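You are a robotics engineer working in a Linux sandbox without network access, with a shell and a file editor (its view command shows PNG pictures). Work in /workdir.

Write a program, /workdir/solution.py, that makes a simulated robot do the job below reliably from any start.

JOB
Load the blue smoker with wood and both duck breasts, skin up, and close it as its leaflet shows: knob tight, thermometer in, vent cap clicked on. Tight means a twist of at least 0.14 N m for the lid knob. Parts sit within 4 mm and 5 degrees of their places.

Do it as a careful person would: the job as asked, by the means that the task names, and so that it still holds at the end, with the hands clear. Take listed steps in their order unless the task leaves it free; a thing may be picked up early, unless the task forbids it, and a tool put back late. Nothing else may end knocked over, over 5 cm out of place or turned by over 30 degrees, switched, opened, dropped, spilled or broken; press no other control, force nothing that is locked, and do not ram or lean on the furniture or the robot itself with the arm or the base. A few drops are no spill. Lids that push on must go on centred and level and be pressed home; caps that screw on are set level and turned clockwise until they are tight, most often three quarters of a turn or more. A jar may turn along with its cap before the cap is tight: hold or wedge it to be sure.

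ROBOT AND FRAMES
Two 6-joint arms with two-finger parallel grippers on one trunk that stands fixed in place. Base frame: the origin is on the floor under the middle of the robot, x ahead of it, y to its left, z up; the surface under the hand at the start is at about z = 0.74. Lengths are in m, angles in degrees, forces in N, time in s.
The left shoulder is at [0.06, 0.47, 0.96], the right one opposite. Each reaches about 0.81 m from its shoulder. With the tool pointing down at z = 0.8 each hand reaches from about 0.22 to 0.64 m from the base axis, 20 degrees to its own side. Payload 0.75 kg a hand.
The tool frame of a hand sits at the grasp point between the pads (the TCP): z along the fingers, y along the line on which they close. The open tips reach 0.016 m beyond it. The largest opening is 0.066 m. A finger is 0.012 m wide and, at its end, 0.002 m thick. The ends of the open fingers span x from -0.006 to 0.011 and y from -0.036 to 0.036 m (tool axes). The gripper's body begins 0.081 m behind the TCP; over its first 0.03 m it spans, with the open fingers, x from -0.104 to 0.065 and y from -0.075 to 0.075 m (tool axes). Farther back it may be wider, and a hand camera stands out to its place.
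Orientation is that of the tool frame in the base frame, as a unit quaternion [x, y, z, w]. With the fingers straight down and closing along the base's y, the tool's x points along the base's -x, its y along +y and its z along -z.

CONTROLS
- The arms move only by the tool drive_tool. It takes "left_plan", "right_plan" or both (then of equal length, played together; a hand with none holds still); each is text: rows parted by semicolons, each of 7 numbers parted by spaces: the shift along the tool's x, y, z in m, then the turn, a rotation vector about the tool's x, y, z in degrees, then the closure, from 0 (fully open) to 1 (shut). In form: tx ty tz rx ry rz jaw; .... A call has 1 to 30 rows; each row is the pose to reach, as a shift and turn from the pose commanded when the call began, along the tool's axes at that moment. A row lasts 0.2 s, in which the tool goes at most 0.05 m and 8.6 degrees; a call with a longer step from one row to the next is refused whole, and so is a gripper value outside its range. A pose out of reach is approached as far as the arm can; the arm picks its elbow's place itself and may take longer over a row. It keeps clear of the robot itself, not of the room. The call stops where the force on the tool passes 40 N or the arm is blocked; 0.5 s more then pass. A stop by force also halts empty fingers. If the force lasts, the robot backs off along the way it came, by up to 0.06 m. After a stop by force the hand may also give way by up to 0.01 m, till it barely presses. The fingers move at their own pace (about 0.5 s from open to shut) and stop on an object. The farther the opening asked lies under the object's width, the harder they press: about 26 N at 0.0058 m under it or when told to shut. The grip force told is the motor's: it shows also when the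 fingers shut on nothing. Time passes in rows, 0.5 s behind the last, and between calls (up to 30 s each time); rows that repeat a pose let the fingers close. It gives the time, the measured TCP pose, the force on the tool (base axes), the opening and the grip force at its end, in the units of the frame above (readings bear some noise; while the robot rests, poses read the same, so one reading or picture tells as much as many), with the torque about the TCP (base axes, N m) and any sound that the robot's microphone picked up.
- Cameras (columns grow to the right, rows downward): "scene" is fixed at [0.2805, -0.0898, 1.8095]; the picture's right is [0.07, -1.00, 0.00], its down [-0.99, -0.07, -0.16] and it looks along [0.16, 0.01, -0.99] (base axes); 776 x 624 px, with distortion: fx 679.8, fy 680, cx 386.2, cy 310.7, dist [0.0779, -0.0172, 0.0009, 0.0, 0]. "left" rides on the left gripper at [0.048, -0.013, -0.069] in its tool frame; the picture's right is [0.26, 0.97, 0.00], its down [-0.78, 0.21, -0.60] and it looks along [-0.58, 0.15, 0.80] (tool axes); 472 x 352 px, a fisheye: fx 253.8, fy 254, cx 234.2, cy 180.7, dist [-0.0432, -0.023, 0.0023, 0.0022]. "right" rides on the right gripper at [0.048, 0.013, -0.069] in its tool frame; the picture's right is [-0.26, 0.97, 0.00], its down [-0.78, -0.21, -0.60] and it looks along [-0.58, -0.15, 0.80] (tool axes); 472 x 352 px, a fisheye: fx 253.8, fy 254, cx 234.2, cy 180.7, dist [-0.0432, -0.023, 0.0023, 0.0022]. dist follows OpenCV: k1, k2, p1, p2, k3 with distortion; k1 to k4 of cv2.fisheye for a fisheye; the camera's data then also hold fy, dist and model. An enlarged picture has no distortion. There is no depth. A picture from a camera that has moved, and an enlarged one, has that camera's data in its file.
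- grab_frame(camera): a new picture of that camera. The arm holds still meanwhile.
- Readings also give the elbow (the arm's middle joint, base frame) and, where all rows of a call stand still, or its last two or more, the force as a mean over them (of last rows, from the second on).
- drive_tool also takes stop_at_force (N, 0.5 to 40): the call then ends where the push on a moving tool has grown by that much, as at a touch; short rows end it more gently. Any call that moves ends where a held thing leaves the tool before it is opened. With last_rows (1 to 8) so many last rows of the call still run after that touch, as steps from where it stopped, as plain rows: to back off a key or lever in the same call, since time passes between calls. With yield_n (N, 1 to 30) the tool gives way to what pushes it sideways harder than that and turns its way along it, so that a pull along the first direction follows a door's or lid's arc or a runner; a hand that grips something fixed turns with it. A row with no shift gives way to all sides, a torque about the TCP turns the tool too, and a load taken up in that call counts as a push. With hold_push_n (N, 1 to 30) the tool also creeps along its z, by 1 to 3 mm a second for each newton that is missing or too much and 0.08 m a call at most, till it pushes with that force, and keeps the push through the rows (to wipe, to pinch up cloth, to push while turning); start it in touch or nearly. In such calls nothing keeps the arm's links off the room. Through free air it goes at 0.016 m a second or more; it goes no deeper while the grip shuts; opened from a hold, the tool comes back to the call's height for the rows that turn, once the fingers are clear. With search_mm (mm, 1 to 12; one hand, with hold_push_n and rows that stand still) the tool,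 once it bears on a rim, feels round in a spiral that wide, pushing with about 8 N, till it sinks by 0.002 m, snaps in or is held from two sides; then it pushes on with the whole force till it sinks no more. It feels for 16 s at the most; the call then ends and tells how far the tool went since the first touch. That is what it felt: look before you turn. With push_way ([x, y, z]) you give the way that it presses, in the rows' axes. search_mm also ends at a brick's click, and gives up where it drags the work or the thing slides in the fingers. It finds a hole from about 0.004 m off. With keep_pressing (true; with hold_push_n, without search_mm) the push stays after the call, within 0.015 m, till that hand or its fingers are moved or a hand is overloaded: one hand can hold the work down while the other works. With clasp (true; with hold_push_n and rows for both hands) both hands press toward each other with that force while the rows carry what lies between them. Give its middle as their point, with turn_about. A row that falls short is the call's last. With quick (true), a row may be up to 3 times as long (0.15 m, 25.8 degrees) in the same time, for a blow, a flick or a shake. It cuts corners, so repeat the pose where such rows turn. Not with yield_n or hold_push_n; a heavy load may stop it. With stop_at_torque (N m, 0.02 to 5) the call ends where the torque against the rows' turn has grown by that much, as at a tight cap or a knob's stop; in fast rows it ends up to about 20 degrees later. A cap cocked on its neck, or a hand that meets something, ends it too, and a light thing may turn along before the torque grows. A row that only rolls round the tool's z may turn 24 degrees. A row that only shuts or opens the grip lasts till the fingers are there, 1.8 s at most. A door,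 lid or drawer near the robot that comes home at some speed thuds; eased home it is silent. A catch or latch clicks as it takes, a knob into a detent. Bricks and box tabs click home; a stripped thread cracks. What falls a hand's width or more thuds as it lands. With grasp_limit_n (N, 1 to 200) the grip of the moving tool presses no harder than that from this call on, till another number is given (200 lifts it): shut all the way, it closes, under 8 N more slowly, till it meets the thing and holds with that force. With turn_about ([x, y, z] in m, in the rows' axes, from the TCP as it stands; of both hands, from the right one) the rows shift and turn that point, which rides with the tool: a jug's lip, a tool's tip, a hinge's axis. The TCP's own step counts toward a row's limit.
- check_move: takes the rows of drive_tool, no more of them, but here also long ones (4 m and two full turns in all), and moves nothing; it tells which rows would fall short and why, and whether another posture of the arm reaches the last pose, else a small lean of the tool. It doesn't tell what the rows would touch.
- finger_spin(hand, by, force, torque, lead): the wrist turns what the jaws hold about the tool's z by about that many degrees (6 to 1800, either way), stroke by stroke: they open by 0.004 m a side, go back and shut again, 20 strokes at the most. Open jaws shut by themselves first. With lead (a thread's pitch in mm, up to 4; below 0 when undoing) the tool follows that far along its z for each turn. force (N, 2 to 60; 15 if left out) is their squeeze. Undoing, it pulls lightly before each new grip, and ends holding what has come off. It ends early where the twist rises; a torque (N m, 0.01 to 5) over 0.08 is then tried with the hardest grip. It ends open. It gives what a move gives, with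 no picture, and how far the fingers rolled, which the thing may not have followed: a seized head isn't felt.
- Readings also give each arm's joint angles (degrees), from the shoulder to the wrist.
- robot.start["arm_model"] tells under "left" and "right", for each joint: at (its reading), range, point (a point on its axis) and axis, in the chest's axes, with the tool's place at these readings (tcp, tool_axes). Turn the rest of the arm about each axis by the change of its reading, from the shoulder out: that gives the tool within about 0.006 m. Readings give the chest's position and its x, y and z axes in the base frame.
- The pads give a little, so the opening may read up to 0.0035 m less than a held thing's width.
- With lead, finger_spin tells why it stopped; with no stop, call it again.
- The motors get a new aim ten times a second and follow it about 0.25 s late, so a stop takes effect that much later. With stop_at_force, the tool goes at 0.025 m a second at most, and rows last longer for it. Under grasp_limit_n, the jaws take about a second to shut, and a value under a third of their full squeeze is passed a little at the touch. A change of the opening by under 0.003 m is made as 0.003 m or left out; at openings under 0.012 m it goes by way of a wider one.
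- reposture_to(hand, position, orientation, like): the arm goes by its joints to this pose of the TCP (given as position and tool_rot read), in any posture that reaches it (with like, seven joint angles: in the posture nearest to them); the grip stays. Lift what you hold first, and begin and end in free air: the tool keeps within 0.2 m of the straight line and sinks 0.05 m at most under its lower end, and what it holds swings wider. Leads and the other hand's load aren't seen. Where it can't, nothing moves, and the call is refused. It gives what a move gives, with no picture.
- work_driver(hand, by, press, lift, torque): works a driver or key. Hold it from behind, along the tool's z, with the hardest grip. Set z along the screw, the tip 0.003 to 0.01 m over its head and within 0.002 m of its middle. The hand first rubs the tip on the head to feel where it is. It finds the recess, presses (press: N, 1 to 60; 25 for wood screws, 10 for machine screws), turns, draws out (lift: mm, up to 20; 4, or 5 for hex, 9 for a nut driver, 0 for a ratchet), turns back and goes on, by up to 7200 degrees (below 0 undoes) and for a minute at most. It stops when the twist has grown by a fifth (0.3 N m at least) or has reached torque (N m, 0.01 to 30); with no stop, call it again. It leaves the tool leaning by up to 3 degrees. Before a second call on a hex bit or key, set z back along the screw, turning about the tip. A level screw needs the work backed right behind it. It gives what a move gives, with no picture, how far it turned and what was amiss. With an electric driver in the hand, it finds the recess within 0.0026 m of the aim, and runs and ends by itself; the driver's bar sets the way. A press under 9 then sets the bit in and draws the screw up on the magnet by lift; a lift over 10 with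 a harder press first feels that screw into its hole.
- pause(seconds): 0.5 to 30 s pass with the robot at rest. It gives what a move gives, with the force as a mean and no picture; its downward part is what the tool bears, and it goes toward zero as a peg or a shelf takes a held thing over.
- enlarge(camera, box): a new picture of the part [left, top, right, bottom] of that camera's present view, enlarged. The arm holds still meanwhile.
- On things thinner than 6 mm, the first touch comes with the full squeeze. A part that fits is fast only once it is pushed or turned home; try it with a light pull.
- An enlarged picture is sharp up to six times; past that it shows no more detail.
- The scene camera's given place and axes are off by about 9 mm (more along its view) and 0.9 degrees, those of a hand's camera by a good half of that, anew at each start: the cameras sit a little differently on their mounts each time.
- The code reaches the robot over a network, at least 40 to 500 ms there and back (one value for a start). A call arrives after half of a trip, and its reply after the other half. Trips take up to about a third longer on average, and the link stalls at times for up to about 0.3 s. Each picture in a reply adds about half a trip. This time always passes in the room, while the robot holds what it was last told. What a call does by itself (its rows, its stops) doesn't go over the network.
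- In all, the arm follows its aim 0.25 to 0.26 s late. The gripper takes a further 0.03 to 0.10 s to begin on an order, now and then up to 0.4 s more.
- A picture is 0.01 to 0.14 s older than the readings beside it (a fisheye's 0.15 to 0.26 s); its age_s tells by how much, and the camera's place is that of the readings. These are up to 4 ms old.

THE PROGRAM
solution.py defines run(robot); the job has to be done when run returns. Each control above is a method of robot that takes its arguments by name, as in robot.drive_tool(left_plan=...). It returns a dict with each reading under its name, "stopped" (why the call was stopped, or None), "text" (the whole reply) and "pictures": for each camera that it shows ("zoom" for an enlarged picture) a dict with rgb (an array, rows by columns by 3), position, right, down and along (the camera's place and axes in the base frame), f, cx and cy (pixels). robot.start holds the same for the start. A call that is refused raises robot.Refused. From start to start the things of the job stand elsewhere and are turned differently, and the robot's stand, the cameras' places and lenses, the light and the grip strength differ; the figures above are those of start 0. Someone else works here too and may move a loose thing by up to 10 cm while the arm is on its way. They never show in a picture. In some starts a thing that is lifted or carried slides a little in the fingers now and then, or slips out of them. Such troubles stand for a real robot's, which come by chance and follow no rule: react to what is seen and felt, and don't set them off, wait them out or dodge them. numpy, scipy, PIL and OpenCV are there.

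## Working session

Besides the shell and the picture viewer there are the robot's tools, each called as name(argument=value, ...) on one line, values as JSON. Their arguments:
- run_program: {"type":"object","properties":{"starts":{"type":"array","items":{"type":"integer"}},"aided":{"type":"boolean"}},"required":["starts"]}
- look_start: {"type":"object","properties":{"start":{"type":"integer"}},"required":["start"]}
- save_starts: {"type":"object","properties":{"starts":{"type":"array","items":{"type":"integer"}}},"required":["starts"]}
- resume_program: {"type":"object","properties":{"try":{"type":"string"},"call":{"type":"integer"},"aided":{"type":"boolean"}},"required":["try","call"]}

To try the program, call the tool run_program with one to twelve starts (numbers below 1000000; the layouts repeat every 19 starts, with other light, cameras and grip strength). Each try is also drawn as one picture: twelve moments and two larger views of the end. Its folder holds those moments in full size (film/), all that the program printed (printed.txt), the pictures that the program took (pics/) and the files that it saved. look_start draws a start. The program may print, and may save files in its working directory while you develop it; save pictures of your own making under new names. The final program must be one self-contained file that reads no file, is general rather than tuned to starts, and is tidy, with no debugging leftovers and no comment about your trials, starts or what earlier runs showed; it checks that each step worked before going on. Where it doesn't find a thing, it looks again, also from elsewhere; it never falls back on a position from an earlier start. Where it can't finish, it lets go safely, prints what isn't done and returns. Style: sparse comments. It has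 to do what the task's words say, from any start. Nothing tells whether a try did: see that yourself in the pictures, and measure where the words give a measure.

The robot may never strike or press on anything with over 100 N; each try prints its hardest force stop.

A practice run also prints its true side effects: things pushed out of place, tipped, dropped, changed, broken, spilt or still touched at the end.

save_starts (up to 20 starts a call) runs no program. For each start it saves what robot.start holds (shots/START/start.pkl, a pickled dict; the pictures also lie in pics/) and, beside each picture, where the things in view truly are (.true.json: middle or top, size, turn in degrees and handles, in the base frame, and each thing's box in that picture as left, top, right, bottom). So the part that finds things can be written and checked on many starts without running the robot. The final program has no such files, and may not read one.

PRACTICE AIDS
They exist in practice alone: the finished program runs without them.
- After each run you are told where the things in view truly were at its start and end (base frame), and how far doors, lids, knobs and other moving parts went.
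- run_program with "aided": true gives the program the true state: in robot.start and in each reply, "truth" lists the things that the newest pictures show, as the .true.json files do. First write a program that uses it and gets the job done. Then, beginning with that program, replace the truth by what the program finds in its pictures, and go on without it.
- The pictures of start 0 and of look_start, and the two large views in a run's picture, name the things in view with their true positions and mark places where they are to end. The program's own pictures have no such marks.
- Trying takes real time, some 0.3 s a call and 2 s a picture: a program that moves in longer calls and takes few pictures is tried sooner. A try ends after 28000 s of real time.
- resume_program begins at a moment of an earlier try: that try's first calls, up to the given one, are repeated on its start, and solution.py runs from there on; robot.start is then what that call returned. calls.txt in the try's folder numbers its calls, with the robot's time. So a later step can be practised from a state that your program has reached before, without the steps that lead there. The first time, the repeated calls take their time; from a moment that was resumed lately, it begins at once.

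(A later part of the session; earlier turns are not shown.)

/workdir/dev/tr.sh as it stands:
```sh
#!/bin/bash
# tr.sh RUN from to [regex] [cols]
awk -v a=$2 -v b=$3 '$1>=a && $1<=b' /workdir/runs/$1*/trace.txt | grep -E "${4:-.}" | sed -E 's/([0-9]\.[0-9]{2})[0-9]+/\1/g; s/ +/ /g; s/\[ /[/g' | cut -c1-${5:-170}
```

run_program(starts=[151,152,153,154,155,156,157,158,159,160,161,163], aided=true)

```text
start 151: the program ran to its end; ended at 1137 s after 767 calls; force stops 0; side effects: none; picture: runs/054_start151/film.png
truly, at the start (base frame, m): smoker pan middle [0.587, -0.032, 0.771], turned -92.0 degrees; cherry wood block middle [0.335, 0.024, 0.748], turned 103.0 degrees; cherry wood block middle [0.419, -0.367, 0.748], turned -87.0 degrees; cherry wood block middle [0.431, -0.259, 0.748], turned 137.0 degrees; drip guard middle [0.597, -0.188, 0.758], turned -90.0 degrees; wire smoker grid middle [0.587, -0.348, 0.755], turned -81.0 degrees; cured duck breast middle [0.431, 0.152, 0.761], turned -92.0 degrees; cured duck breast middle [0.431, 0.008, 0.761], turned -88.0 degrees; smoker lid middle [0.59, 0.167, 0.766], turned -85.0 degrees; lid thermometer middle [0.403, -0.147, 0.772], turned -126.0 degrees; lid knob middle [0.306, -0.259, 0.754], turned -52.0 degrees; vent cap middle [0.379, -0.179, 0.788], turned 54.0 degrees; thermometer stand middle [0.392, -0.162, 0.76], turned -126.0 degrees; narrow meat board middle [0.431, 0.08, 0.744], turned -90.0 degrees; smoked duck chunk middle [0.449, -0.474, 0.762], turned 99.0 degrees; smoked duck chunk middle [0.486, -0.526, 0.762], turned -81.0 degrees
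truly, at the end (base frame, m): smoker pan middle [0.292, -0.15, 0.771], turned -90.0 degrees; drip guard middle [0.292, -0.15, 0.762], turned -90.0 degrees; wire smoker grid middle [0.293, -0.149, 0.801], turned 90.0 degrees; smoker lid middle [0.292, -0.141, 0.821], turned -91.0 degrees; lid thermometer middle [0.376, -0.142, 0.835], turned -91.0 degrees; lid knob middle [0.292, -0.141, 0.849], turned -138.0 degrees; vent cap middle [0.222, -0.141, 0.844], turned 92.0 degrees
Setback: the pan is not where it was.
The smoker is loaded and closed.

start 152: the program ran to its end; ended at 1212 s after 842 calls; force stops 0; side effects: none; picture: runs/054_start152/film.png
truly, at the start (base frame, m): smoker pan middle [0.594, -0.033, 0.771], turned -82.0 degrees; cherry wood block middle [0.305, -0.028, 0.748], turned -79.0 degrees; cherry wood block middle [0.445, -0.31, 0.748], turned 103.0 degrees; cherry wood block middle [0.44, -0.25, 0.748], turned 72.0 degrees; drip guard middle [0.597, -0.188, 0.758], turned -90.0 degrees; wire smoker grid middle [0.6, -0.351, 0.755], turned -81.0 degrees; cured duck breast middle [0.428, 0.173, 0.761], turned -94.0 degrees; cured duck breast middle [0.424, 0.029, 0.761], turned -90.0 degrees; smoker lid middle [0.596, 0.159, 0.766], turned -86.0 degrees; lid thermometer middle [0.384, -0.121, 0.772], turned -70.0 degrees; lid knob middle [0.378, -0.307, 0.754], turned 99.0 degrees; vent cap middle [0.397, -0.159, 0.788], turned 110.0 degrees; thermometer stand middle [0.39, -0.138, 0.76], turned -70.0 degrees; narrow meat board middle [0.426, 0.101, 0.744], turned -92.0 degrees; smoked duck chunk middle [0.449, -0.474, 0.762], turned 99.0 degrees; smoked duck chunk middle [0.523, -0.474, 0.762], turned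 90.0 degrees
truly, at the end (base frame, m): smoker pan middle [0.299, -0.125, 0.771], turned -90.0 degrees; smoker lid middle [0.3, -0.125, 0.821], turned -90.0 degrees; lid thermometer middle [0.383, -0.124, 0.835], turned -90.0 degrees; lid knob middle [0.3, -0.125, 0.849], turned 61.0 degrees; vent cap middle [0.23, -0.124, 0.844], turned 91.0 degrees
Setback: the fingers closed to 0 mm on the grid.
The smoker is loaded and closed.

start 153: the program ran to its end; ended at 1443 s after 840 calls; force stops 0; side effects: none; picture: runs/054_start153/film.png
truly, at the start (base frame, m): smoker pan middle [0.591, 0.065, 0.771], turned -91.0 degrees; cherry wood block middle [0.47, -0.051, 0.748], turned 79.0 degrees; cherry wood block middle [0.352, -0.181, 0.748], turned 134.0 degrees; cherry wood block middle [0.369, -0.258, 0.748], turned -73.0 degrees; drip guard middle [0.602, -0.086, 0.758], turned -89.0 degrees; wire smoker grid middle [0.544, -0.238, 0.755], turned -87.0 degrees; cured duck breast middle [0.424, 0.248, 0.761], turned -104.0 degrees; cured duck breast middle [0.395, 0.107, 0.761], turned -100.0 degrees; smoker lid middle [0.589, 0.232, 0.766], turned -89.0 degrees; lid thermometer middle [0.398, -0.06, 0.772], turned -85.0 degrees; lid knob middle [0.295, -0.261, 0.754], turned 142.0 degrees; vent cap middle [0.402, -0.1, 0.788], turned 95.0 degrees; narrow meat board middle [0.409, 0.178, 0.744], turned -102.0 degrees; thermometer stand middle [0.4, -0.078, 0.76], turned -85.0 degrees; smoked duck chunk middle [0.449, -0.374, 0.762], turned 99.0 degrees; smoked duck chunk middle [0.523, -0.374, 0.762], turned 90.0 degrees
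truly, at the end (base frame, m): smoker pan middle [0.297, -0.055, 0.771], turned -90.0 degrees; smoker lid middle [0.297, -0.055, 0.821], turned -90.0 degrees; lid thermometer middle [0.38, -0.055, 0.835], turned -91.0 degrees; lid knob middle [0.297, -0.055, 0.849], turned 0.0 degrees; vent cap middle [0.227, -0.054, 0.844], turned 138.0 degrees
Setback: the pan is not where it was.
The smoker is loaded and closed.

start 154: the program ran to its end; ended at 1204 s after 792 calls; force stops 0; side effects: none; picture: runs/054_start154/film.png
truly, at the start (base frame, m): smoker pan middle [0.603, 0.077, 0.771], turned -92.0 degrees; cherry wood block middle [0.347, -0.001, 0.748], turned 99.0 degrees; cherry wood block middle [0.378, -0.324, 0.748], turned -120.0 degrees; cherry wood block middle [0.277, -0.161, 0.748], turned 34.0 degrees; drip guard middle [0.57, -0.08, 0.758], turned -86.0 degrees; wire smoker grid middle [0.528, -0.241, 0.755], turned -82.0 degrees; cured duck breast middle [0.432, 0.269, 0.761], turned -92.0 degrees; cured duck breast middle [0.431, 0.125, 0.761], turned -88.0 degrees; smoker lid middle [0.6, 0.255, 0.766], turned 90.0 degrees; lid thermometer middle [0.406, -0.068, 0.772], turned -60.0 degrees; lid knob middle [0.298, -0.283, 0.754], turned 64.0 degrees; vent cap middle [0.427, -0.103, 0.788], turned 120.0 degrees; thermometer stand middle [0.416, -0.084, 0.76], turned -60.0 degrees; narrow meat board middle [0.432, 0.197, 0.744], turned -90.0 degrees; smoked duck chunk middle [0.449, -0.374, 0.762], turned 99.0 degrees; smoked duck chunk middle [0.523, -0.374, 0.762], turned 90.0 degrees
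truly, at the end (base frame, m): smoker pan middle [0.296, -0.03, 0.771], turned -89.0 degrees; smoker lid middle [0.296, -0.03, 0.821], turned -89.0 degrees; lid thermometer middle [0.379, -0.028, 0.835], turned -89.0 degrees; lid knob middle [0.296, -0.03, 0.849], turned 19.0 degrees; vent cap middle [0.226, -0.032, 0.844], turned 136.0 degrees
The smoker is loaded and closed.

start 155: the program ran to its end; ended at 1553 s after 909 calls; force stops 0; side effects: none; picture: runs/054_start155/film.png
truly, at the start (base frame, m): smoker pan middle [0.587, 0.065, 0.771], turned -88.0 degrees; cherry wood block middle [0.383, -0.21, 0.748], turned -95.0 degrees; cherry wood block middle [0.33, -0.077, 0.748], turned -69.0 degrees; cherry wood block middle [0.439, -0.209, 0.748], turned 155.0 degrees; drip guard middle [0.583, -0.099, 0.758], turned -91.0 degrees; wire smoker grid middle [0.599, -0.25, 0.755], turned -88.0 degrees; cured duck breast middle [0.394, 0.267, 0.761], turned -85.0 degrees; cured duck breast middle [0.412, 0.124, 0.761], turned -81.0 degrees; smoker lid middle [0.591, 0.261, 0.766], turned -96.0 degrees; lid thermometer middle [0.441, -0.072, 0.772], turned -107.0 degrees; lid knob middle [0.294, -0.327, 0.754], turned 175.0 degrees; vent cap middle [0.429, -0.11, 0.788], turned 73.0 degrees; thermometer stand middle [0.436, -0.089, 0.76], turned -107.0 degrees; narrow meat board middle [0.403, 0.196, 0.744], turned -83.0 degrees; smoked duck chunk middle [0.449, -0.374, 0.762], turned 99.0 degrees; smoked duck chunk middle [0.523, -0.374, 0.762], turned 90.0 degrees
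truly, at the end (base frame, m): smoker pan middle [0.297, -0.065, 0.771], turned -91.0 degrees; smoker lid middle [0.298, -0.065, 0.821], turned -91.0 degrees; lid thermometer middle [0.381, -0.066, 0.835], turned -91.0 degrees; lid knob middle [0.298, -0.065, 0.849], turned 78.0 degrees; vent cap middle [0.228, -0.063, 0.844], turned 178.0 degrees
Setback: the pan is not where it was.
The smoker is loaded and closed.

start 156: the program ran to its end; ended at 1219 s after 808 calls; force stops 0; side effects: none; picture: runs/054_start156/film.png
truly, at the start (base frame, m): smoker pan middle [0.61, 0.064, 0.771], turned -88.0 degrees; cherry wood block middle [0.331, -0.005, 0.748], turned -20.0 degrees; cherry wood block middle [0.519, -0.069, 0.748], turned -132.0 degrees; cherry wood block middle [0.594, -0.058, 0.748], turned 55.0 degrees; drip guard middle [0.305, -0.191, 0.758], turned -16.0 degrees; wire smoker grid middle [0.571, -0.202, 0.755], turned -94.0 degrees; cured duck breast middle [0.425, 0.245, 0.761], turned -89.0 degrees; cured duck breast middle [0.433, 0.102, 0.761], turned -85.0 degrees; smoker lid middle [0.597, 0.242, 0.766], turned -92.0 degrees; lid thermometer middle [0.431, -0.053, 0.772], turned -85.0 degrees; lid knob middle [0.424, -0.285, 0.754], turned 83.0 degrees; vent cap middle [0.434, -0.093, 0.788], turned 95.0 degrees; thermometer stand middle [0.432, -0.071, 0.76], turned -85.0 degrees; narrow meat board middle [0.429, 0.174, 0.744], turned -87.0 degrees; smoked duck chunk middle [0.449, -0.374, 0.762], turned 99.0 degrees; smoked duck chunk middle [0.523, -0.374, 0.762], turned 90.0 degrees
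truly, at the end (base frame, m): smoker pan middle [0.298, -0.054, 0.771], turned -90.0 degrees; smoker lid middle [0.299, -0.054, 0.821], turned -90.0 degrees; lid thermometer middle [0.382, -0.054, 0.835], turned -91.0 degrees; lid knob middle [0.299, -0.054, 0.849], turned -65.0 degrees; vent cap middle [0.229, -0.053, 0.844], turned 135.0 degrees
The smoker is loaded and closed.

start 157: the program ran to its end; ended at 1335 s after 774 calls; force stops 0; side effects: none; picture: runs/054_start157/film.png
truly, at the start (base frame, m): smoker pan middle [0.599, 0.115, 0.771], turned -82.0 degrees; cherry wood block middle [0.339, 0.116, 0.748], turned 110.0 degrees; cherry wood block middle [0.426, -0.236, 0.748], turned 125.0 degrees; cherry wood block middle [0.318, 0.031, 0.748], turned -24.0 degrees; drip guard middle [0.612, -0.048, 0.758], turned -90.0 degrees; wire smoker grid middle [0.592, -0.2, 0.755], turned -91.0 degrees; cured duck breast middle [0.431, 0.302, 0.761], turned -92.0 degrees; cured duck breast middle [0.431, 0.158, 0.761], turned -88.0 degrees; smoker lid middle [0.587, 0.299, 0.766], turned -87.0 degrees; lid thermometer middle [0.421, 0.024, 0.772], turned -77.0 degrees; lid knob middle [0.325, -0.191, 0.754], turned 115.0 degrees; vent cap middle [0.43, -0.014, 0.788], turned 103.0 degrees; thermometer stand middle [0.425, 0.007, 0.76], turned -77.0 degrees; narrow meat board middle [0.431, 0.23, 0.744], turned -90.0 degrees; smoked duck chunk middle [0.449, -0.324, 0.762], turned 99.0 degrees; smoked duck chunk middle [0.523, -0.324, 0.762], turned 90.0 degrees
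truly, at the end (base frame, m): smoker pan middle [0.292, 0.0, 0.771], turned -90.0 degrees; smoker lid middle [0.292, 0.0, 0.821], turned -90.0 degrees; lid thermometer middle [0.376, 0.0, 0.835], turned -92.0 degrees; lid knob middle [0.292, 0.0, 0.849], turned 59.0 degrees; vent cap middle [0.222, 0.001, 0.844], turned 143.0 degrees
The smoker is loaded and closed.

start 158: the program ran to its end; ended at 1514 s after 934 calls; force stops 0; side effects: none; picture: runs/054_start158/film.png
truly, at the start (base frame, m): smoker pan middle [0.589, 0.183, 0.771], turned -97.0 degrees; cherry wood block middle [0.375, -0.054, 0.748], turned 80.0 degrees; cherry wood block middle [0.431, 0.106, 0.748], turned 125.0 degrees; cherry wood block middle [0.367, -0.138, 0.748], turned -65.0 degrees; drip guard middle [0.608, 0.016, 0.758], turned -98.0 degrees; wire smoker grid middle [0.606, -0.142, 0.755], turned -87.0 degrees; cured duck breast middle [0.416, 0.374, 0.761], turned -93.0 degrees; cured duck breast middle [0.414, 0.23, 0.761], turned -89.0 degrees; smoker lid middle [0.592, 0.357, 0.766], turned -87.0 degrees; lid thermometer middle [0.426, 0.039, 0.772], turned -129.0 degrees; lid knob middle [0.344, -0.227, 0.754], turned -109.0 degrees; vent cap middle [0.4, 0.007, 0.788], turned 51.0 degrees; thermometer stand middle [0.414, 0.025, 0.76], turned -129.0 degrees; narrow meat board middle [0.415, 0.302, 0.744], turned -91.0 degrees; smoked duck chunk middle [0.449, -0.274, 0.762], turned 99.0 degrees; smoked duck chunk middle [0.523, -0.274, 0.762], turned 90.0 degrees
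truly, at the end (base frame, m): smoker pan middle [0.296, 0.013, 0.771], turned -91.0 degrees; smoker lid middle [0.297, 0.012, 0.821], turned -91.0 degrees; lid thermometer middle [0.38, 0.01, 0.835], turned -90.0 degrees; lid knob middle [0.297, 0.012, 0.849], turned -151.0 degrees; vent cap middle [0.227, 0.013, 0.844], turned 89.0 degrees
Setback: the fingers meet something beside the guard.
Setback: the thermometer is not seen in the hand.
The smoker is loaded and closed.

start 159: the program ran to its end; ended at 1344 s after 768 calls; force stops 0; side effects: none; picture: runs/054_start159/film.png
truly, at the start (base frame, m): smoker pan middle [0.596, 0.068, 0.771], turned -81.0 degrees; cherry wood block middle [0.358, -0.097, 0.748], turned 112.0 degrees; cherry wood block middle [0.451, -0.285, 0.748], turned -169.0 degrees; cherry wood block middle [0.365, -0.152, 0.748], turned 63.0 degrees; drip guard middle [0.604, -0.093, 0.758], turned -94.0 degrees; wire smoker grid middle [0.599, -0.249, 0.755], turned -85.0 degrees; cured duck breast middle [0.41, 0.262, 0.761], turned -94.0 degrees; cured duck breast middle [0.406, 0.118, 0.761], turned -90.0 degrees; smoker lid middle [0.597, 0.245, 0.766], turned -90.0 degrees; lid thermometer middle [0.426, -0.021, 0.772], turned -90.0 degrees; lid knob middle [0.298, -0.074, 0.754], turned -139.0 degrees; vent cap middle [0.425, -0.061, 0.788], turned 90.0 degrees; thermometer stand middle [0.426, -0.039, 0.76], turned -90.0 degrees; narrow meat board middle [0.408, 0.19, 0.744], turned -92.0 degrees; smoked duck chunk middle [0.449, -0.374, 0.762], turned 99.0 degrees; smoked duck chunk middle [0.523, -0.374, 0.762], turned 90.0 degrees
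truly, at the end (base frame, m): smoker pan middle [0.294, -0.04, 0.771], turned -89.0 degrees; smoker lid middle [0.294, -0.04, 0.821], turned -89.0 degrees; lid thermometer middle [0.378, -0.038, 0.835], turned -90.0 degrees; lid knob middle [0.294, -0.04, 0.849], turned 80.0 degrees; vent cap middle [0.224, -0.041, 0.844], turned 142.0 degrees
The smoker is loaded and closed.

start 160: the program ran to its end; ended at 1525 s after 859 calls; force stops 0; side effects: none; picture: runs/054_start160/film.png
truly, at the start (base frame, m): smoker pan middle [0.586, -0.045, 0.771], turned -91.0 degrees; cherry wood block middle [0.399, -0.071, 0.748], turned 2.0 degrees; cherry wood block middle [0.344, -0.223, 0.748], turned 157.0 degrees; cherry wood block middle [0.325, -0.124, 0.748], turned 43.0 degrees; drip guard middle [0.593, -0.188, 0.758], turned -90.0 degrees; wire smoker grid middle [0.592, -0.342, 0.755], turned -84.0 degrees; cured duck breast middle [0.416, 0.175, 0.761], turned -93.0 degrees; cured duck breast middle [0.414, 0.031, 0.761], turned -89.0 degrees; smoker lid middle [0.596, 0.12, 0.766], turned -89.0 degrees; lid thermometer middle [0.449, -0.158, 0.772], turned -97.0 degrees; lid knob middle [0.337, -0.286, 0.754], turned -13.0 degrees; vent cap middle [0.444, -0.198, 0.788], turned 83.0 degrees; thermometer stand middle [0.447, -0.176, 0.76], turned -97.0 degrees; narrow meat board middle [0.415, 0.103, 0.744], turned -91.0 degrees; smoked duck chunk middle [0.449, -0.474, 0.762], turned 99.0 degrees; smoked duck chunk middle [0.486, -0.526, 0.762], turned -81.0 degrees
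truly, at the end (base frame, m): smoker pan middle [0.301, -0.122, 0.771], turned -90.0 degrees; smoker lid middle [0.301, -0.122, 0.821], turned -90.0 degrees; lid thermometer middle [0.384, -0.121, 0.835], turned -91.0 degrees; lid knob middle [0.301, -0.122, 0.849], turned -58.0 degrees; vent cap middle [0.231, -0.122, 0.844], turned 134.0 degrees
Setback: the block is not where it was.
Setback: the right arm stopped: stopped in row 6 (right hand): the held thing left the tool; the commanded pose is now the measured one.
The smoker is loaded and closed.

start 161: the program ran to its end; ended at 1236 s after 840 calls; force stops 0; side effects: none; picture: runs/054_start161/film.png
truly, at the start (base frame, m): smoker pan middle [0.587, 0.174, 0.771], turned -94.0 degrees; cherry wood block middle [0.433, -0.103, 0.748], turned 140.0 degrees; cherry wood block middle [0.326, 0.056, 0.748], turned 137.0 degrees; cherry wood block middle [0.339, -0.156, 0.748], turned -48.0 degrees; drip guard middle [0.582, -0.001, 0.758], turned -90.0 degrees; wire smoker grid middle [0.589, -0.149, 0.755], turned -91.0 degrees; cured duck breast middle [0.401, 0.362, 0.761], turned -106.0 degrees; cured duck breast middle [0.367, 0.222, 0.761], turned -102.0 degrees; smoker lid middle [0.605, 0.365, 0.766], turned -92.0 degrees; lid thermometer middle [0.431, 0.083, 0.772], turned -86.0 degrees; lid knob middle [0.287, -0.075, 0.754], turned -60.0 degrees; vent cap middle [0.434, 0.043, 0.788], turned 94.0 degrees; thermometer stand middle [0.432, 0.065, 0.76], turned -86.0 degrees; narrow meat board middle [0.384, 0.292, 0.744], turned -104.0 degrees; smoked duck chunk middle [0.449, -0.274, 0.762], turned 99.0 degrees; smoked duck chunk middle [0.523, -0.274,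 0.762], turned 90.0 degrees
truly, at the end (base frame, m): smoker pan middle [0.298, 0.0, 0.771], turned -91.0 degrees; smoker lid middle [0.298, -0.001, 0.821], turned -91.0 degrees; lid thermometer middle [0.382, -0.002, 0.835], turned -91.0 degrees; lid knob middle [0.298, -0.001, 0.849], turned 153.0 degrees; vent cap middle [0.228, 0.0, 0.844], turned 90.0 degrees
The smoker is loaded and closed.

start 163: the program ran to its end; ended at 416 s after 173 calls; force stops 0; side effects: none; picture: runs/054_start163/film.png
truly, at the start (base frame, m): smoker pan middle [0.596, 0.06, 0.771], turned -92.0 degrees; cherry wood block middle [0.312, 0.049, 0.748], turned -174.0 degrees; cherry wood block middle [0.28, 0.001, 0.748], turned -4.0 degrees; cherry wood block middle [0.35, -0.242, 0.748], turned 172.0 degrees; drip guard middle [0.576, -0.1, 0.758], turned -99.0 degrees; wire smoker grid middle [0.549, -0.265, 0.755], turned -90.0 degrees; cured duck breast middle [0.419, 0.246, 0.761], turned -95.0 degrees; cured duck breast middle [0.411, 0.102, 0.761], turned -91.0 degrees; smoker lid middle [0.595, 0.245, 0.766], turned -77.0 degrees; lid thermometer middle [0.427, -0.014, 0.772], turned -92.0 degrees; lid knob middle [0.296, -0.327, 0.754], turned 76.0 degrees; vent cap middle [0.426, -0.054, 0.788], turned 88.0 degrees; thermometer stand middle [0.427, -0.032, 0.76], turned -92.0 degrees; narrow meat board middle [0.415, 0.174, 0.744], turned -93.0 degrees; smoked duck chunk middle [0.449, -0.374, 0.762], turned 99.0 degrees; smoked duck chunk middle [0.523, -0.374, 0.762], turned 90.0 degrees
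truly, at the end (base frame, m): smoker pan middle [0.596, 0.06, 0.771], turned -92.0 degrees; cherry wood block middle [0.312, 0.049, 0.748], turned -174.0 degrees; cherry wood block middle [0.28, 0.001, 0.748], turned -4.0 degrees; cherry wood block middle [0.357, -0.319, 0.748], turned 170.0 degrees; drip guard middle [0.576, -0.1, 0.758], turned -99.0 degrees; wire smoker grid middle [0.549, -0.265, 0.755], turned -90.0 degrees; cured duck breast middle [0.419, 0.246, 0.761], turned -95.0 degrees; cured duck breast middle [0.411, 0.102, 0.761], turned -91.0 degrees; smoker lid middle [0.595, 0.245, 0.766], turned -77.0 degrees; lid thermometer middle [0.342, -0.39, 0.772], turned -90.0 degrees; lid knob middle [0.296, -0.327, 0.754], turned 76.0 degrees; vent cap middle [0.342, -0.43, 0.788], turned 90.0 degrees
Setback: the fingers meet something beside the block.
Setback: the fingers meet something beside the block.
Setback: the left hand bears on something.
Setback: the fingers meet something beside the block.
Setback: the fingers meet something beside the block.
Setback: the fingers meet something beside the block.
Not done: put in the block, put in the block, put in the block, put in the guard, put in the grid, put in the duck, put in the duck, put in the lid, put in the knob, put in the cap, put in the thermometer, tighten the knob, click the cap on, put the stand back.
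```

```bash
cd /workdir/dev; python3 fin.py 054; grep -l BUG ../runs/054*/trace.txt
```

```text
054_start151 bl 2.0/1 bl 1.4/1 bl 1.4/0 gu 1.0/0 gr 1.5/0 du 1.2/0 du 2.5/0 kn 0.0/0 ca 0.5/0 th 1.0/0 stand 37/-20 tw [0.34]
054_start152 bl 1.4/1 bl 1.0/1 bl 1.4/1 gu 0.2/0 gr 1.1/1 du 0.6/0 du 1.2/1 kn 0.0/0 ca 1.1/0 th 1.2/0 stand 36/21 tw [0.33]
054_start153 bl 2.2/1 bl 1.0/1 bl 2.2/1 gu 1.0/0 gr 1.1/0 du 1.2/1 du 0.6/0 kn 0.0/0 ca 0.5/0 th 0.6/1 stand 26/9 tw [0.31]
054_start154 bl 1.4/1 bl 0.2/0 bl 2.2/0 gu 1.0/0 gr 1.5/0 du 2.3/0 du 1.5/0 kn 0.0/0 ca 0.5/0 th 0.8/0 stand 9/27 tw [0.5]
054_start155 bl 1.0/1 bl 1.0/0 bl 1.0/1 gu 1.0/0 gr 2.9/0 du 1.7/0 du 1.7/0 kn 0.0/0 ca 0.9/0 th 0.7/0 stand 42/-15 tw [0.32]
054_start156 bl 2.8/1 bl 1.0/2 bl 1.0/2 gu 0.2/0 gr 1.1/0 du 0.6/0 du 0.8/0 kn 0.0/0 ca 0.5/0 th 0.6/1 stand 40/5 tw [0.42]
054_start157 bl 1.0/0 bl 2.8/1 bl 1.4/1 gu 2.2/0 gr 2.3/0 du 1.2/0 du 1.3/0 kn 0.0/0 ca 0.5/0 th 0.9/2 stand 46/14 tw [0.32]
054_start158 bl 2.0/0 bl 1.0/1 bl 2.0/1 gu 1.4/0 gr 1.1/0 du 0.7/0 du 1.4/3 kn 0.0/0 ca 0.5/0 th 0.8/1 stand 41/-26 tw [0.32]
054_start159 bl 1.4/1 bl 0.2/0 bl 0.2/0 gu 0.2/0 gr 1.5/0 du 1.1/0 du 0.7/0 kn 0.0/0 ca 0.5/0 th 1.0/1 stand 5/3 tw [0.37]
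054_start160 bl 1.4/0 bl 1.0/2 bl 1.4/0 gu 1.4/0 gr 1.1/0 du 1.3/2 du 1.2/1 kn 0.0/0 ca 0.5/0 th 1.2/1 stand 26/-7 tw [0.58]
054_start161 bl 1.4/1 bl 0.2/1 bl 1.0/0 gu 1.4/0 gr 2.9/0 du 2.0/1 du 0.8/1 kn 0.0/0 ca 0.5/0 th 1.0/0 stand 13/-2 tw [0.31]
054_start163  stand 385/-2 tw []
```

```bash
cd /workdir/dev; a=$(grep -E "GRASP lid" ../runs/054_start151/trace.txt | head -1 | cut -d' ' -f1); ./tr.sh 054_start151 $a $((a+75)) 'AUDIT|GRASP|fit (lid|pan)|REST|LEVEL|INSPECT|!!!|lowered|stirred' 190 | head -80; ls ../runs/054_start151/film
```

```text
489 fit pan ok 0.85 284 [0.1 0.1 0.3 0. -0. -0. ] sd [1.5 1.6 1.5 0.1 0.1 0.7]
489 INSPECT duck 1 0.59 [-1.2 -47.8 49.5] 1.6 0.3
489 AUDIT duck 1 vs pan err [0.3 -0.8 -0.5] yaw -0.3 tilt est 0.2 true 0 true rel [-2. -48. 50.] yaw 0.0
489 INSPECT duck 2 0.6 [-0.2 46.8 49.5] 0.3 0.5
489 AUDIT duck 2 vs pan err [-0.2 -1.1 -0.5] yaw -0.5 tilt est 0.2 true 0 true rel [-1. 47. 50.] yaw 0.0
489 GRASP lid left (15, 35, 10) [595.4 162.1 740.2]
492 fit lid ok 0.74 70 [2.7 3.2 0.9 0.2 -0.4 0.2] sd [1.8 2. 1.5 0.3 0.4 0.4]
494 fit lid ok 0.79 101 [-1. 1. 0.6 0.1 -0.1 -0.1] sd [1. 1. 0.9 0.3 0.3 0.5]
496 fit lid ok 0.59 82 [-0. 0.4 0.4 0. -0. -0.1] sd [0.8 0.8 0.7 0.2 0.2 0.5]
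496 fit lid ok 0.58 79 [-0.1 0.9 0.5 0.2 0.1 -0.4] sd [4.6 4.6 2.1 0.6 0.6 4.1]
502 fit lid ok 0.53 56 [0. -0.2 -0.2 0.1 -0. 0. ] sd [0.6 0.6 0.6 0.2 0.2 0.3]
502 fit lid ok 0.67 64 [0.3 -1.4 -0.6 0.3 0.1 -0.9] sd [4.5 4.5 2.1 0.6 0.5 4. ]
502 AUDIT lid vs world err [3.7 -4.1 0.2] yaw -1.4 tilt est 0.1 true 0 
505 fit lid ok 0.71 58 [-0.3 -0.5 0.4 -0.5 -0.7 0.5] sd [1.1 1.3 1.3 2. 1.6 1.5]
510 fit lid ok 0.78 59 [-0.2 0.1 0. -0.2 0.1 -0. ] sd [0.6 0.7 0.6 1. 0.5 0.5]
510 fit pan ok 0.57 18 [-0.1 0.3 -0.1 -0. 0. 0. ] sd [1.7 2. 1.3 0.4 0.3 0.4]
510 AUDIT lid vs pan err [-0.9 -4.3 -1. ] yaw -0.7 tilt est 0.4 true 1 true rel [-3. 1. 79.] yaw 1.0
511 fit lid BAD 0.4 35 [0.6 -0.1 -1.4 -0. -0. 0.1] sd [1.5 1.1 1.9 0.8 0.5 0.5]
511 fit pan BAD 0.46 8 [-0.1 -0.1 -0.1 0. -0. -0. ] sd [0.5 0.7 1.5 0.1 0.1 0.2]
511 AUDIT lid vs pan err [-0.9 -4.3 -1. ] yaw -0.7 tilt est 0.4 true 1 true rel [-3. 1. 79.] yaw 1.0
516 fit lid ok 0.81 61 [-0.1 0.1 -0. -0. 0.1 0. ] sd [0.5 0.6 0.5 0.9 0.4 0.5]
516 fit pan BAD 0.44 14 [-0. -0.1 0. -0. -0. -0. ] sd [1.7 0.8 1.3 0.3 0.3 0.4]
516 AUDIT lid vs pan err [-0.3 -3.9 -0.8] yaw -0.0 tilt est 0.2 true 1 true rel [-3. 0. 69.] yaw 0.0
517 fit lid BAD 0.65 57 [0.9 1.8 -2.9 -0.2 -0. 0. ] sd [1.5 1.1 1.9 0.7 0.4 0.5]
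517 fit pan BAD 0.63 11 [-0. -0. -0. -0. 0. -0.] sd [0.5 0.7 1.5 0.1 0.1 0.2]
517 AUDIT lid vs pan err [-0.3 -3.9 -0.8] yaw -0.0 tilt est 0.2 true 1 true rel [-3. 0. 69.] yaw 0.0
520 fit lid ok 0.82 62 [-0.1 0. -0. 0. 0. 0. ] sd [0.4 0.6 0.5 0.8 0.4 0.4]
520 fit pan ok 0.49 18 [0. 0.1 0. 0. 0. 0. ] sd [1.7 0.9 1.3 0.3 0.3 0.4]
520 AUDIT lid vs pan err [-0.5 -4.2 -0.2] yaw -0.1 tilt est 0.1 true 1 true rel [-4. 0. 67.] yaw 0.0
521 fit lid BAD 0.38 33 [0.5 -0.3 -0.9 -0. -0. 0.1] sd [1.5 1. 1.9 0.7 0.4 0.5]
521 fit pan BAD 0.44 7 [-0. -0.1 -0.1 0. -0. -0. ] sd [0.5 0.7 1.5 0.1 0.1 0.2]
521 AUDIT lid vs pan err [-0.5 -4.2 -0.2] yaw -0.1 tilt est 0.1 true 1 true rel [-4. 0. 67.] yaw 0.0
523 stirred to 0.5 miss [-0.2 1.2 -3. 0.1 0.3 0.3]
524 lowered to -1.0 rest 3.2 [-0.1 1.1 -4.2 0.1 0.2 0.3]
525 lowered to -2.5 rest 3.1 [-0.3 2.3 -5.6 0.4 0.4 0.2]
525 REST lid 3.13
526 fit lid ok 0.68 52 [0.3 0.1 0.3 0.6 -1. -0.5] sd [2. 2.1 2. 2.1 2. 2. ]
526 LEVEL lid 3.1 [1.5 -0.7] 1.4
526 AUDIT lid vs pan err [-1.1 -5.5 -0.6] yaw 0.3 tilt est 1.4 true 3 true rel [-3. 1. 59.] yaw -1.0
531 fit lid ok 0.69 53 [-0.1 -0. 0.1 0. 0.2 0. ] sd [0.6 0.7 0.7 1.1 0.5 0.5]
531 fit pan ok 0.51 20 [-0.1 1.2 -0. -0. 0. 0.2] sd [2. 1.3 1.3 0.3 0.3 0.6]
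531 AUDIT lid vs pan err [-1.4 -6.9 -0.5] yaw 0.1 tilt est 0.1 true 3 true rel [-5. 1. 68.] yaw 0.0
532 fit lid BAD 0.28 25 [0.4 0.6 -0.3 0.7 0.3 -0.6] sd [1.5 1.1 1.9 0.9 0.5 0.5]
532 fit pan BAD 0.13 3 [-0.1 0.1 0. -0. 0. 0.1] sd [1.1 1. 1.5 0.1 0.1 0.5]
532 AUDIT lid vs pan err [-1.4 -6.9 -0.5] yaw 0.1 tilt est 0.1 true 3 true rel [-5. 1. 68.] yaw 0.0
536 fit lid ok 0.69 54 [-0.1 0. 0. -0. 0.1 -0. ] sd [0.5 0.6 0.6 1. 0.5 0.4]
536 fit pan BAD 0.18 12 [-0. 0.2 -0. -0. 0. -0. ] sd [1.9 0.9 1.3 0.3 0.3 0.5]
536 AUDIT lid vs pan err [-0.2 -6.5 -0.4] yaw 0.2 tilt est 0.8 true 3 true rel [-7. 0. 65.] yaw 0.0
537 fit lid BAD 0.31 27 [0.2 0.5 -0.4 0.6 0.3 -0.6] sd [1.5 1.1 1.9 0.8 0.5 0.5]
537 fit pan BAD 0.09 1 [-0.1 -0.1 -0. 0. -0. -0. ] sd [1.1 1. 1.5 0.1 0.1 0.5]
537 AUDIT lid vs pan err [-0.2 -6.5 -0.4] yaw 0.2 tilt est 0.8 true 3 true rel [-7. 0. 65.] yaw 0.0
541 fit lid ok 0.71 54 [-0.1 0. 0. 0. 0.1 -0. ] sd [0.5 0.6 0.6 0.9 0.5 0.4]
541 fit pan BAD 0.2 12 [0. -0.2 0. 0. 0. 0. ] sd [1.9 0.9 1.3 0.3 0.3 0.5]
541 AUDIT lid vs pan err [-0.3 -6.5 -0.6] yaw 0.3 tilt est 0.5 true 3 true rel [-6. 1. 69.] yaw 0.0
542 fit lid BAD 0.32 28 [0.1 0.5 -0.5 0.6 0.3 -0.5] sd [1.5 1.1 1.9 0.7 0.5 0.4]
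542 fit pan BAD 0.21 3 [-0.5 -0.3 -0.1 0. -0. 0. ] sd [1.1 1. 1.5 0.1 0.1 0.5]
542 AUDIT lid vs pan err [-0.3 -6.5 -0.6] yaw 0.3 tilt est 0.5 true 3 true rel [-6. 1. 69.] yaw 0.0
544 stirred to 0.5 miss [0.4 -1. -0.6 -0.8 -0.2 0.5]
545 lowered to -1.0 rest 1.2 [0.3 -0.8 -2.2 -0.7 -0.2 0.5]
546 lowered to -2.5 rest 1.2 [0.2 -0.9 -3.7 -0.7 -0.1 0.5]
546 REST lid 1.15
547 fit lid ok 0.75 56 [0.6 0.5 -0.3 -0.5 -0.6 0.1] sd [2. 2.1 2.1 2.1 2. 2. ]
547 LEVEL lid 1.2 [0.7 -0. ] 0.6
547 AUDIT lid vs pan err [-0.9 -5. -0.1] yaw -0.4 tilt est 0.6 true 1 true rel [-6. 1. 56.] yaw 0.0
551 fit lid ok 0.72 88 [-0.1 3. 0.5 -0.1 0.1 0.2] sd [2.8 2.3 1.3 0.4 0.4 2.1]
551 fit lid ok 0.76 95 [0.3 3.3 0.6 -0.3 0.3 0.1] sd [5.3 5.1 2.4 0.6 0.6 4.5]
551 AUDIT lid vs pan err [-0.6 -3.4 0. ] yaw -0.1 tilt est 0.2 true 0 true rel [-7. 1. 55.] yaw 0.0
553 fit lid BAD 0.66 145 [1. 1.2 0.2 -0. 0. -0.1] sd [1.2 1.3 1.5 0.2 0.2 0.5]
554 fit lid ok 0.7 147 [0.4 1.5 -1.2 0.1 0. -0. ] sd [1.9 2. 1.5 0.2 0.2 0.9]
554 fit lid ok 0.69 145 [0.4 1.5 -1.2 0.1 0. -0. ] sd [4.4 4.5 1.5 0.2 0.2 4.1]
554 GRASP knob right (75, 0, 8) [308.7 -261.4 740.2]
557 fit lid BAD 0.49 75 [0.5 -1.2 0.5 -0.1 -0. -0.1] sd [1.4 1.3 1.3 0.3 0.3 0.3]
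559 fit lid BAD 0.36 44 [-0.2 -0.4 0. 0. 0. 0. ] sd [1. 1. 1.1 0.3 0.3 0.3]
00_0s.png
01_47s.png
02_114s.png
03_170s.png
04_245s.png
05_423s.png
06_500s.png
07_619s.png
08_752s.png
09_854s.png
10_1109s.png
11_1137s.png
```

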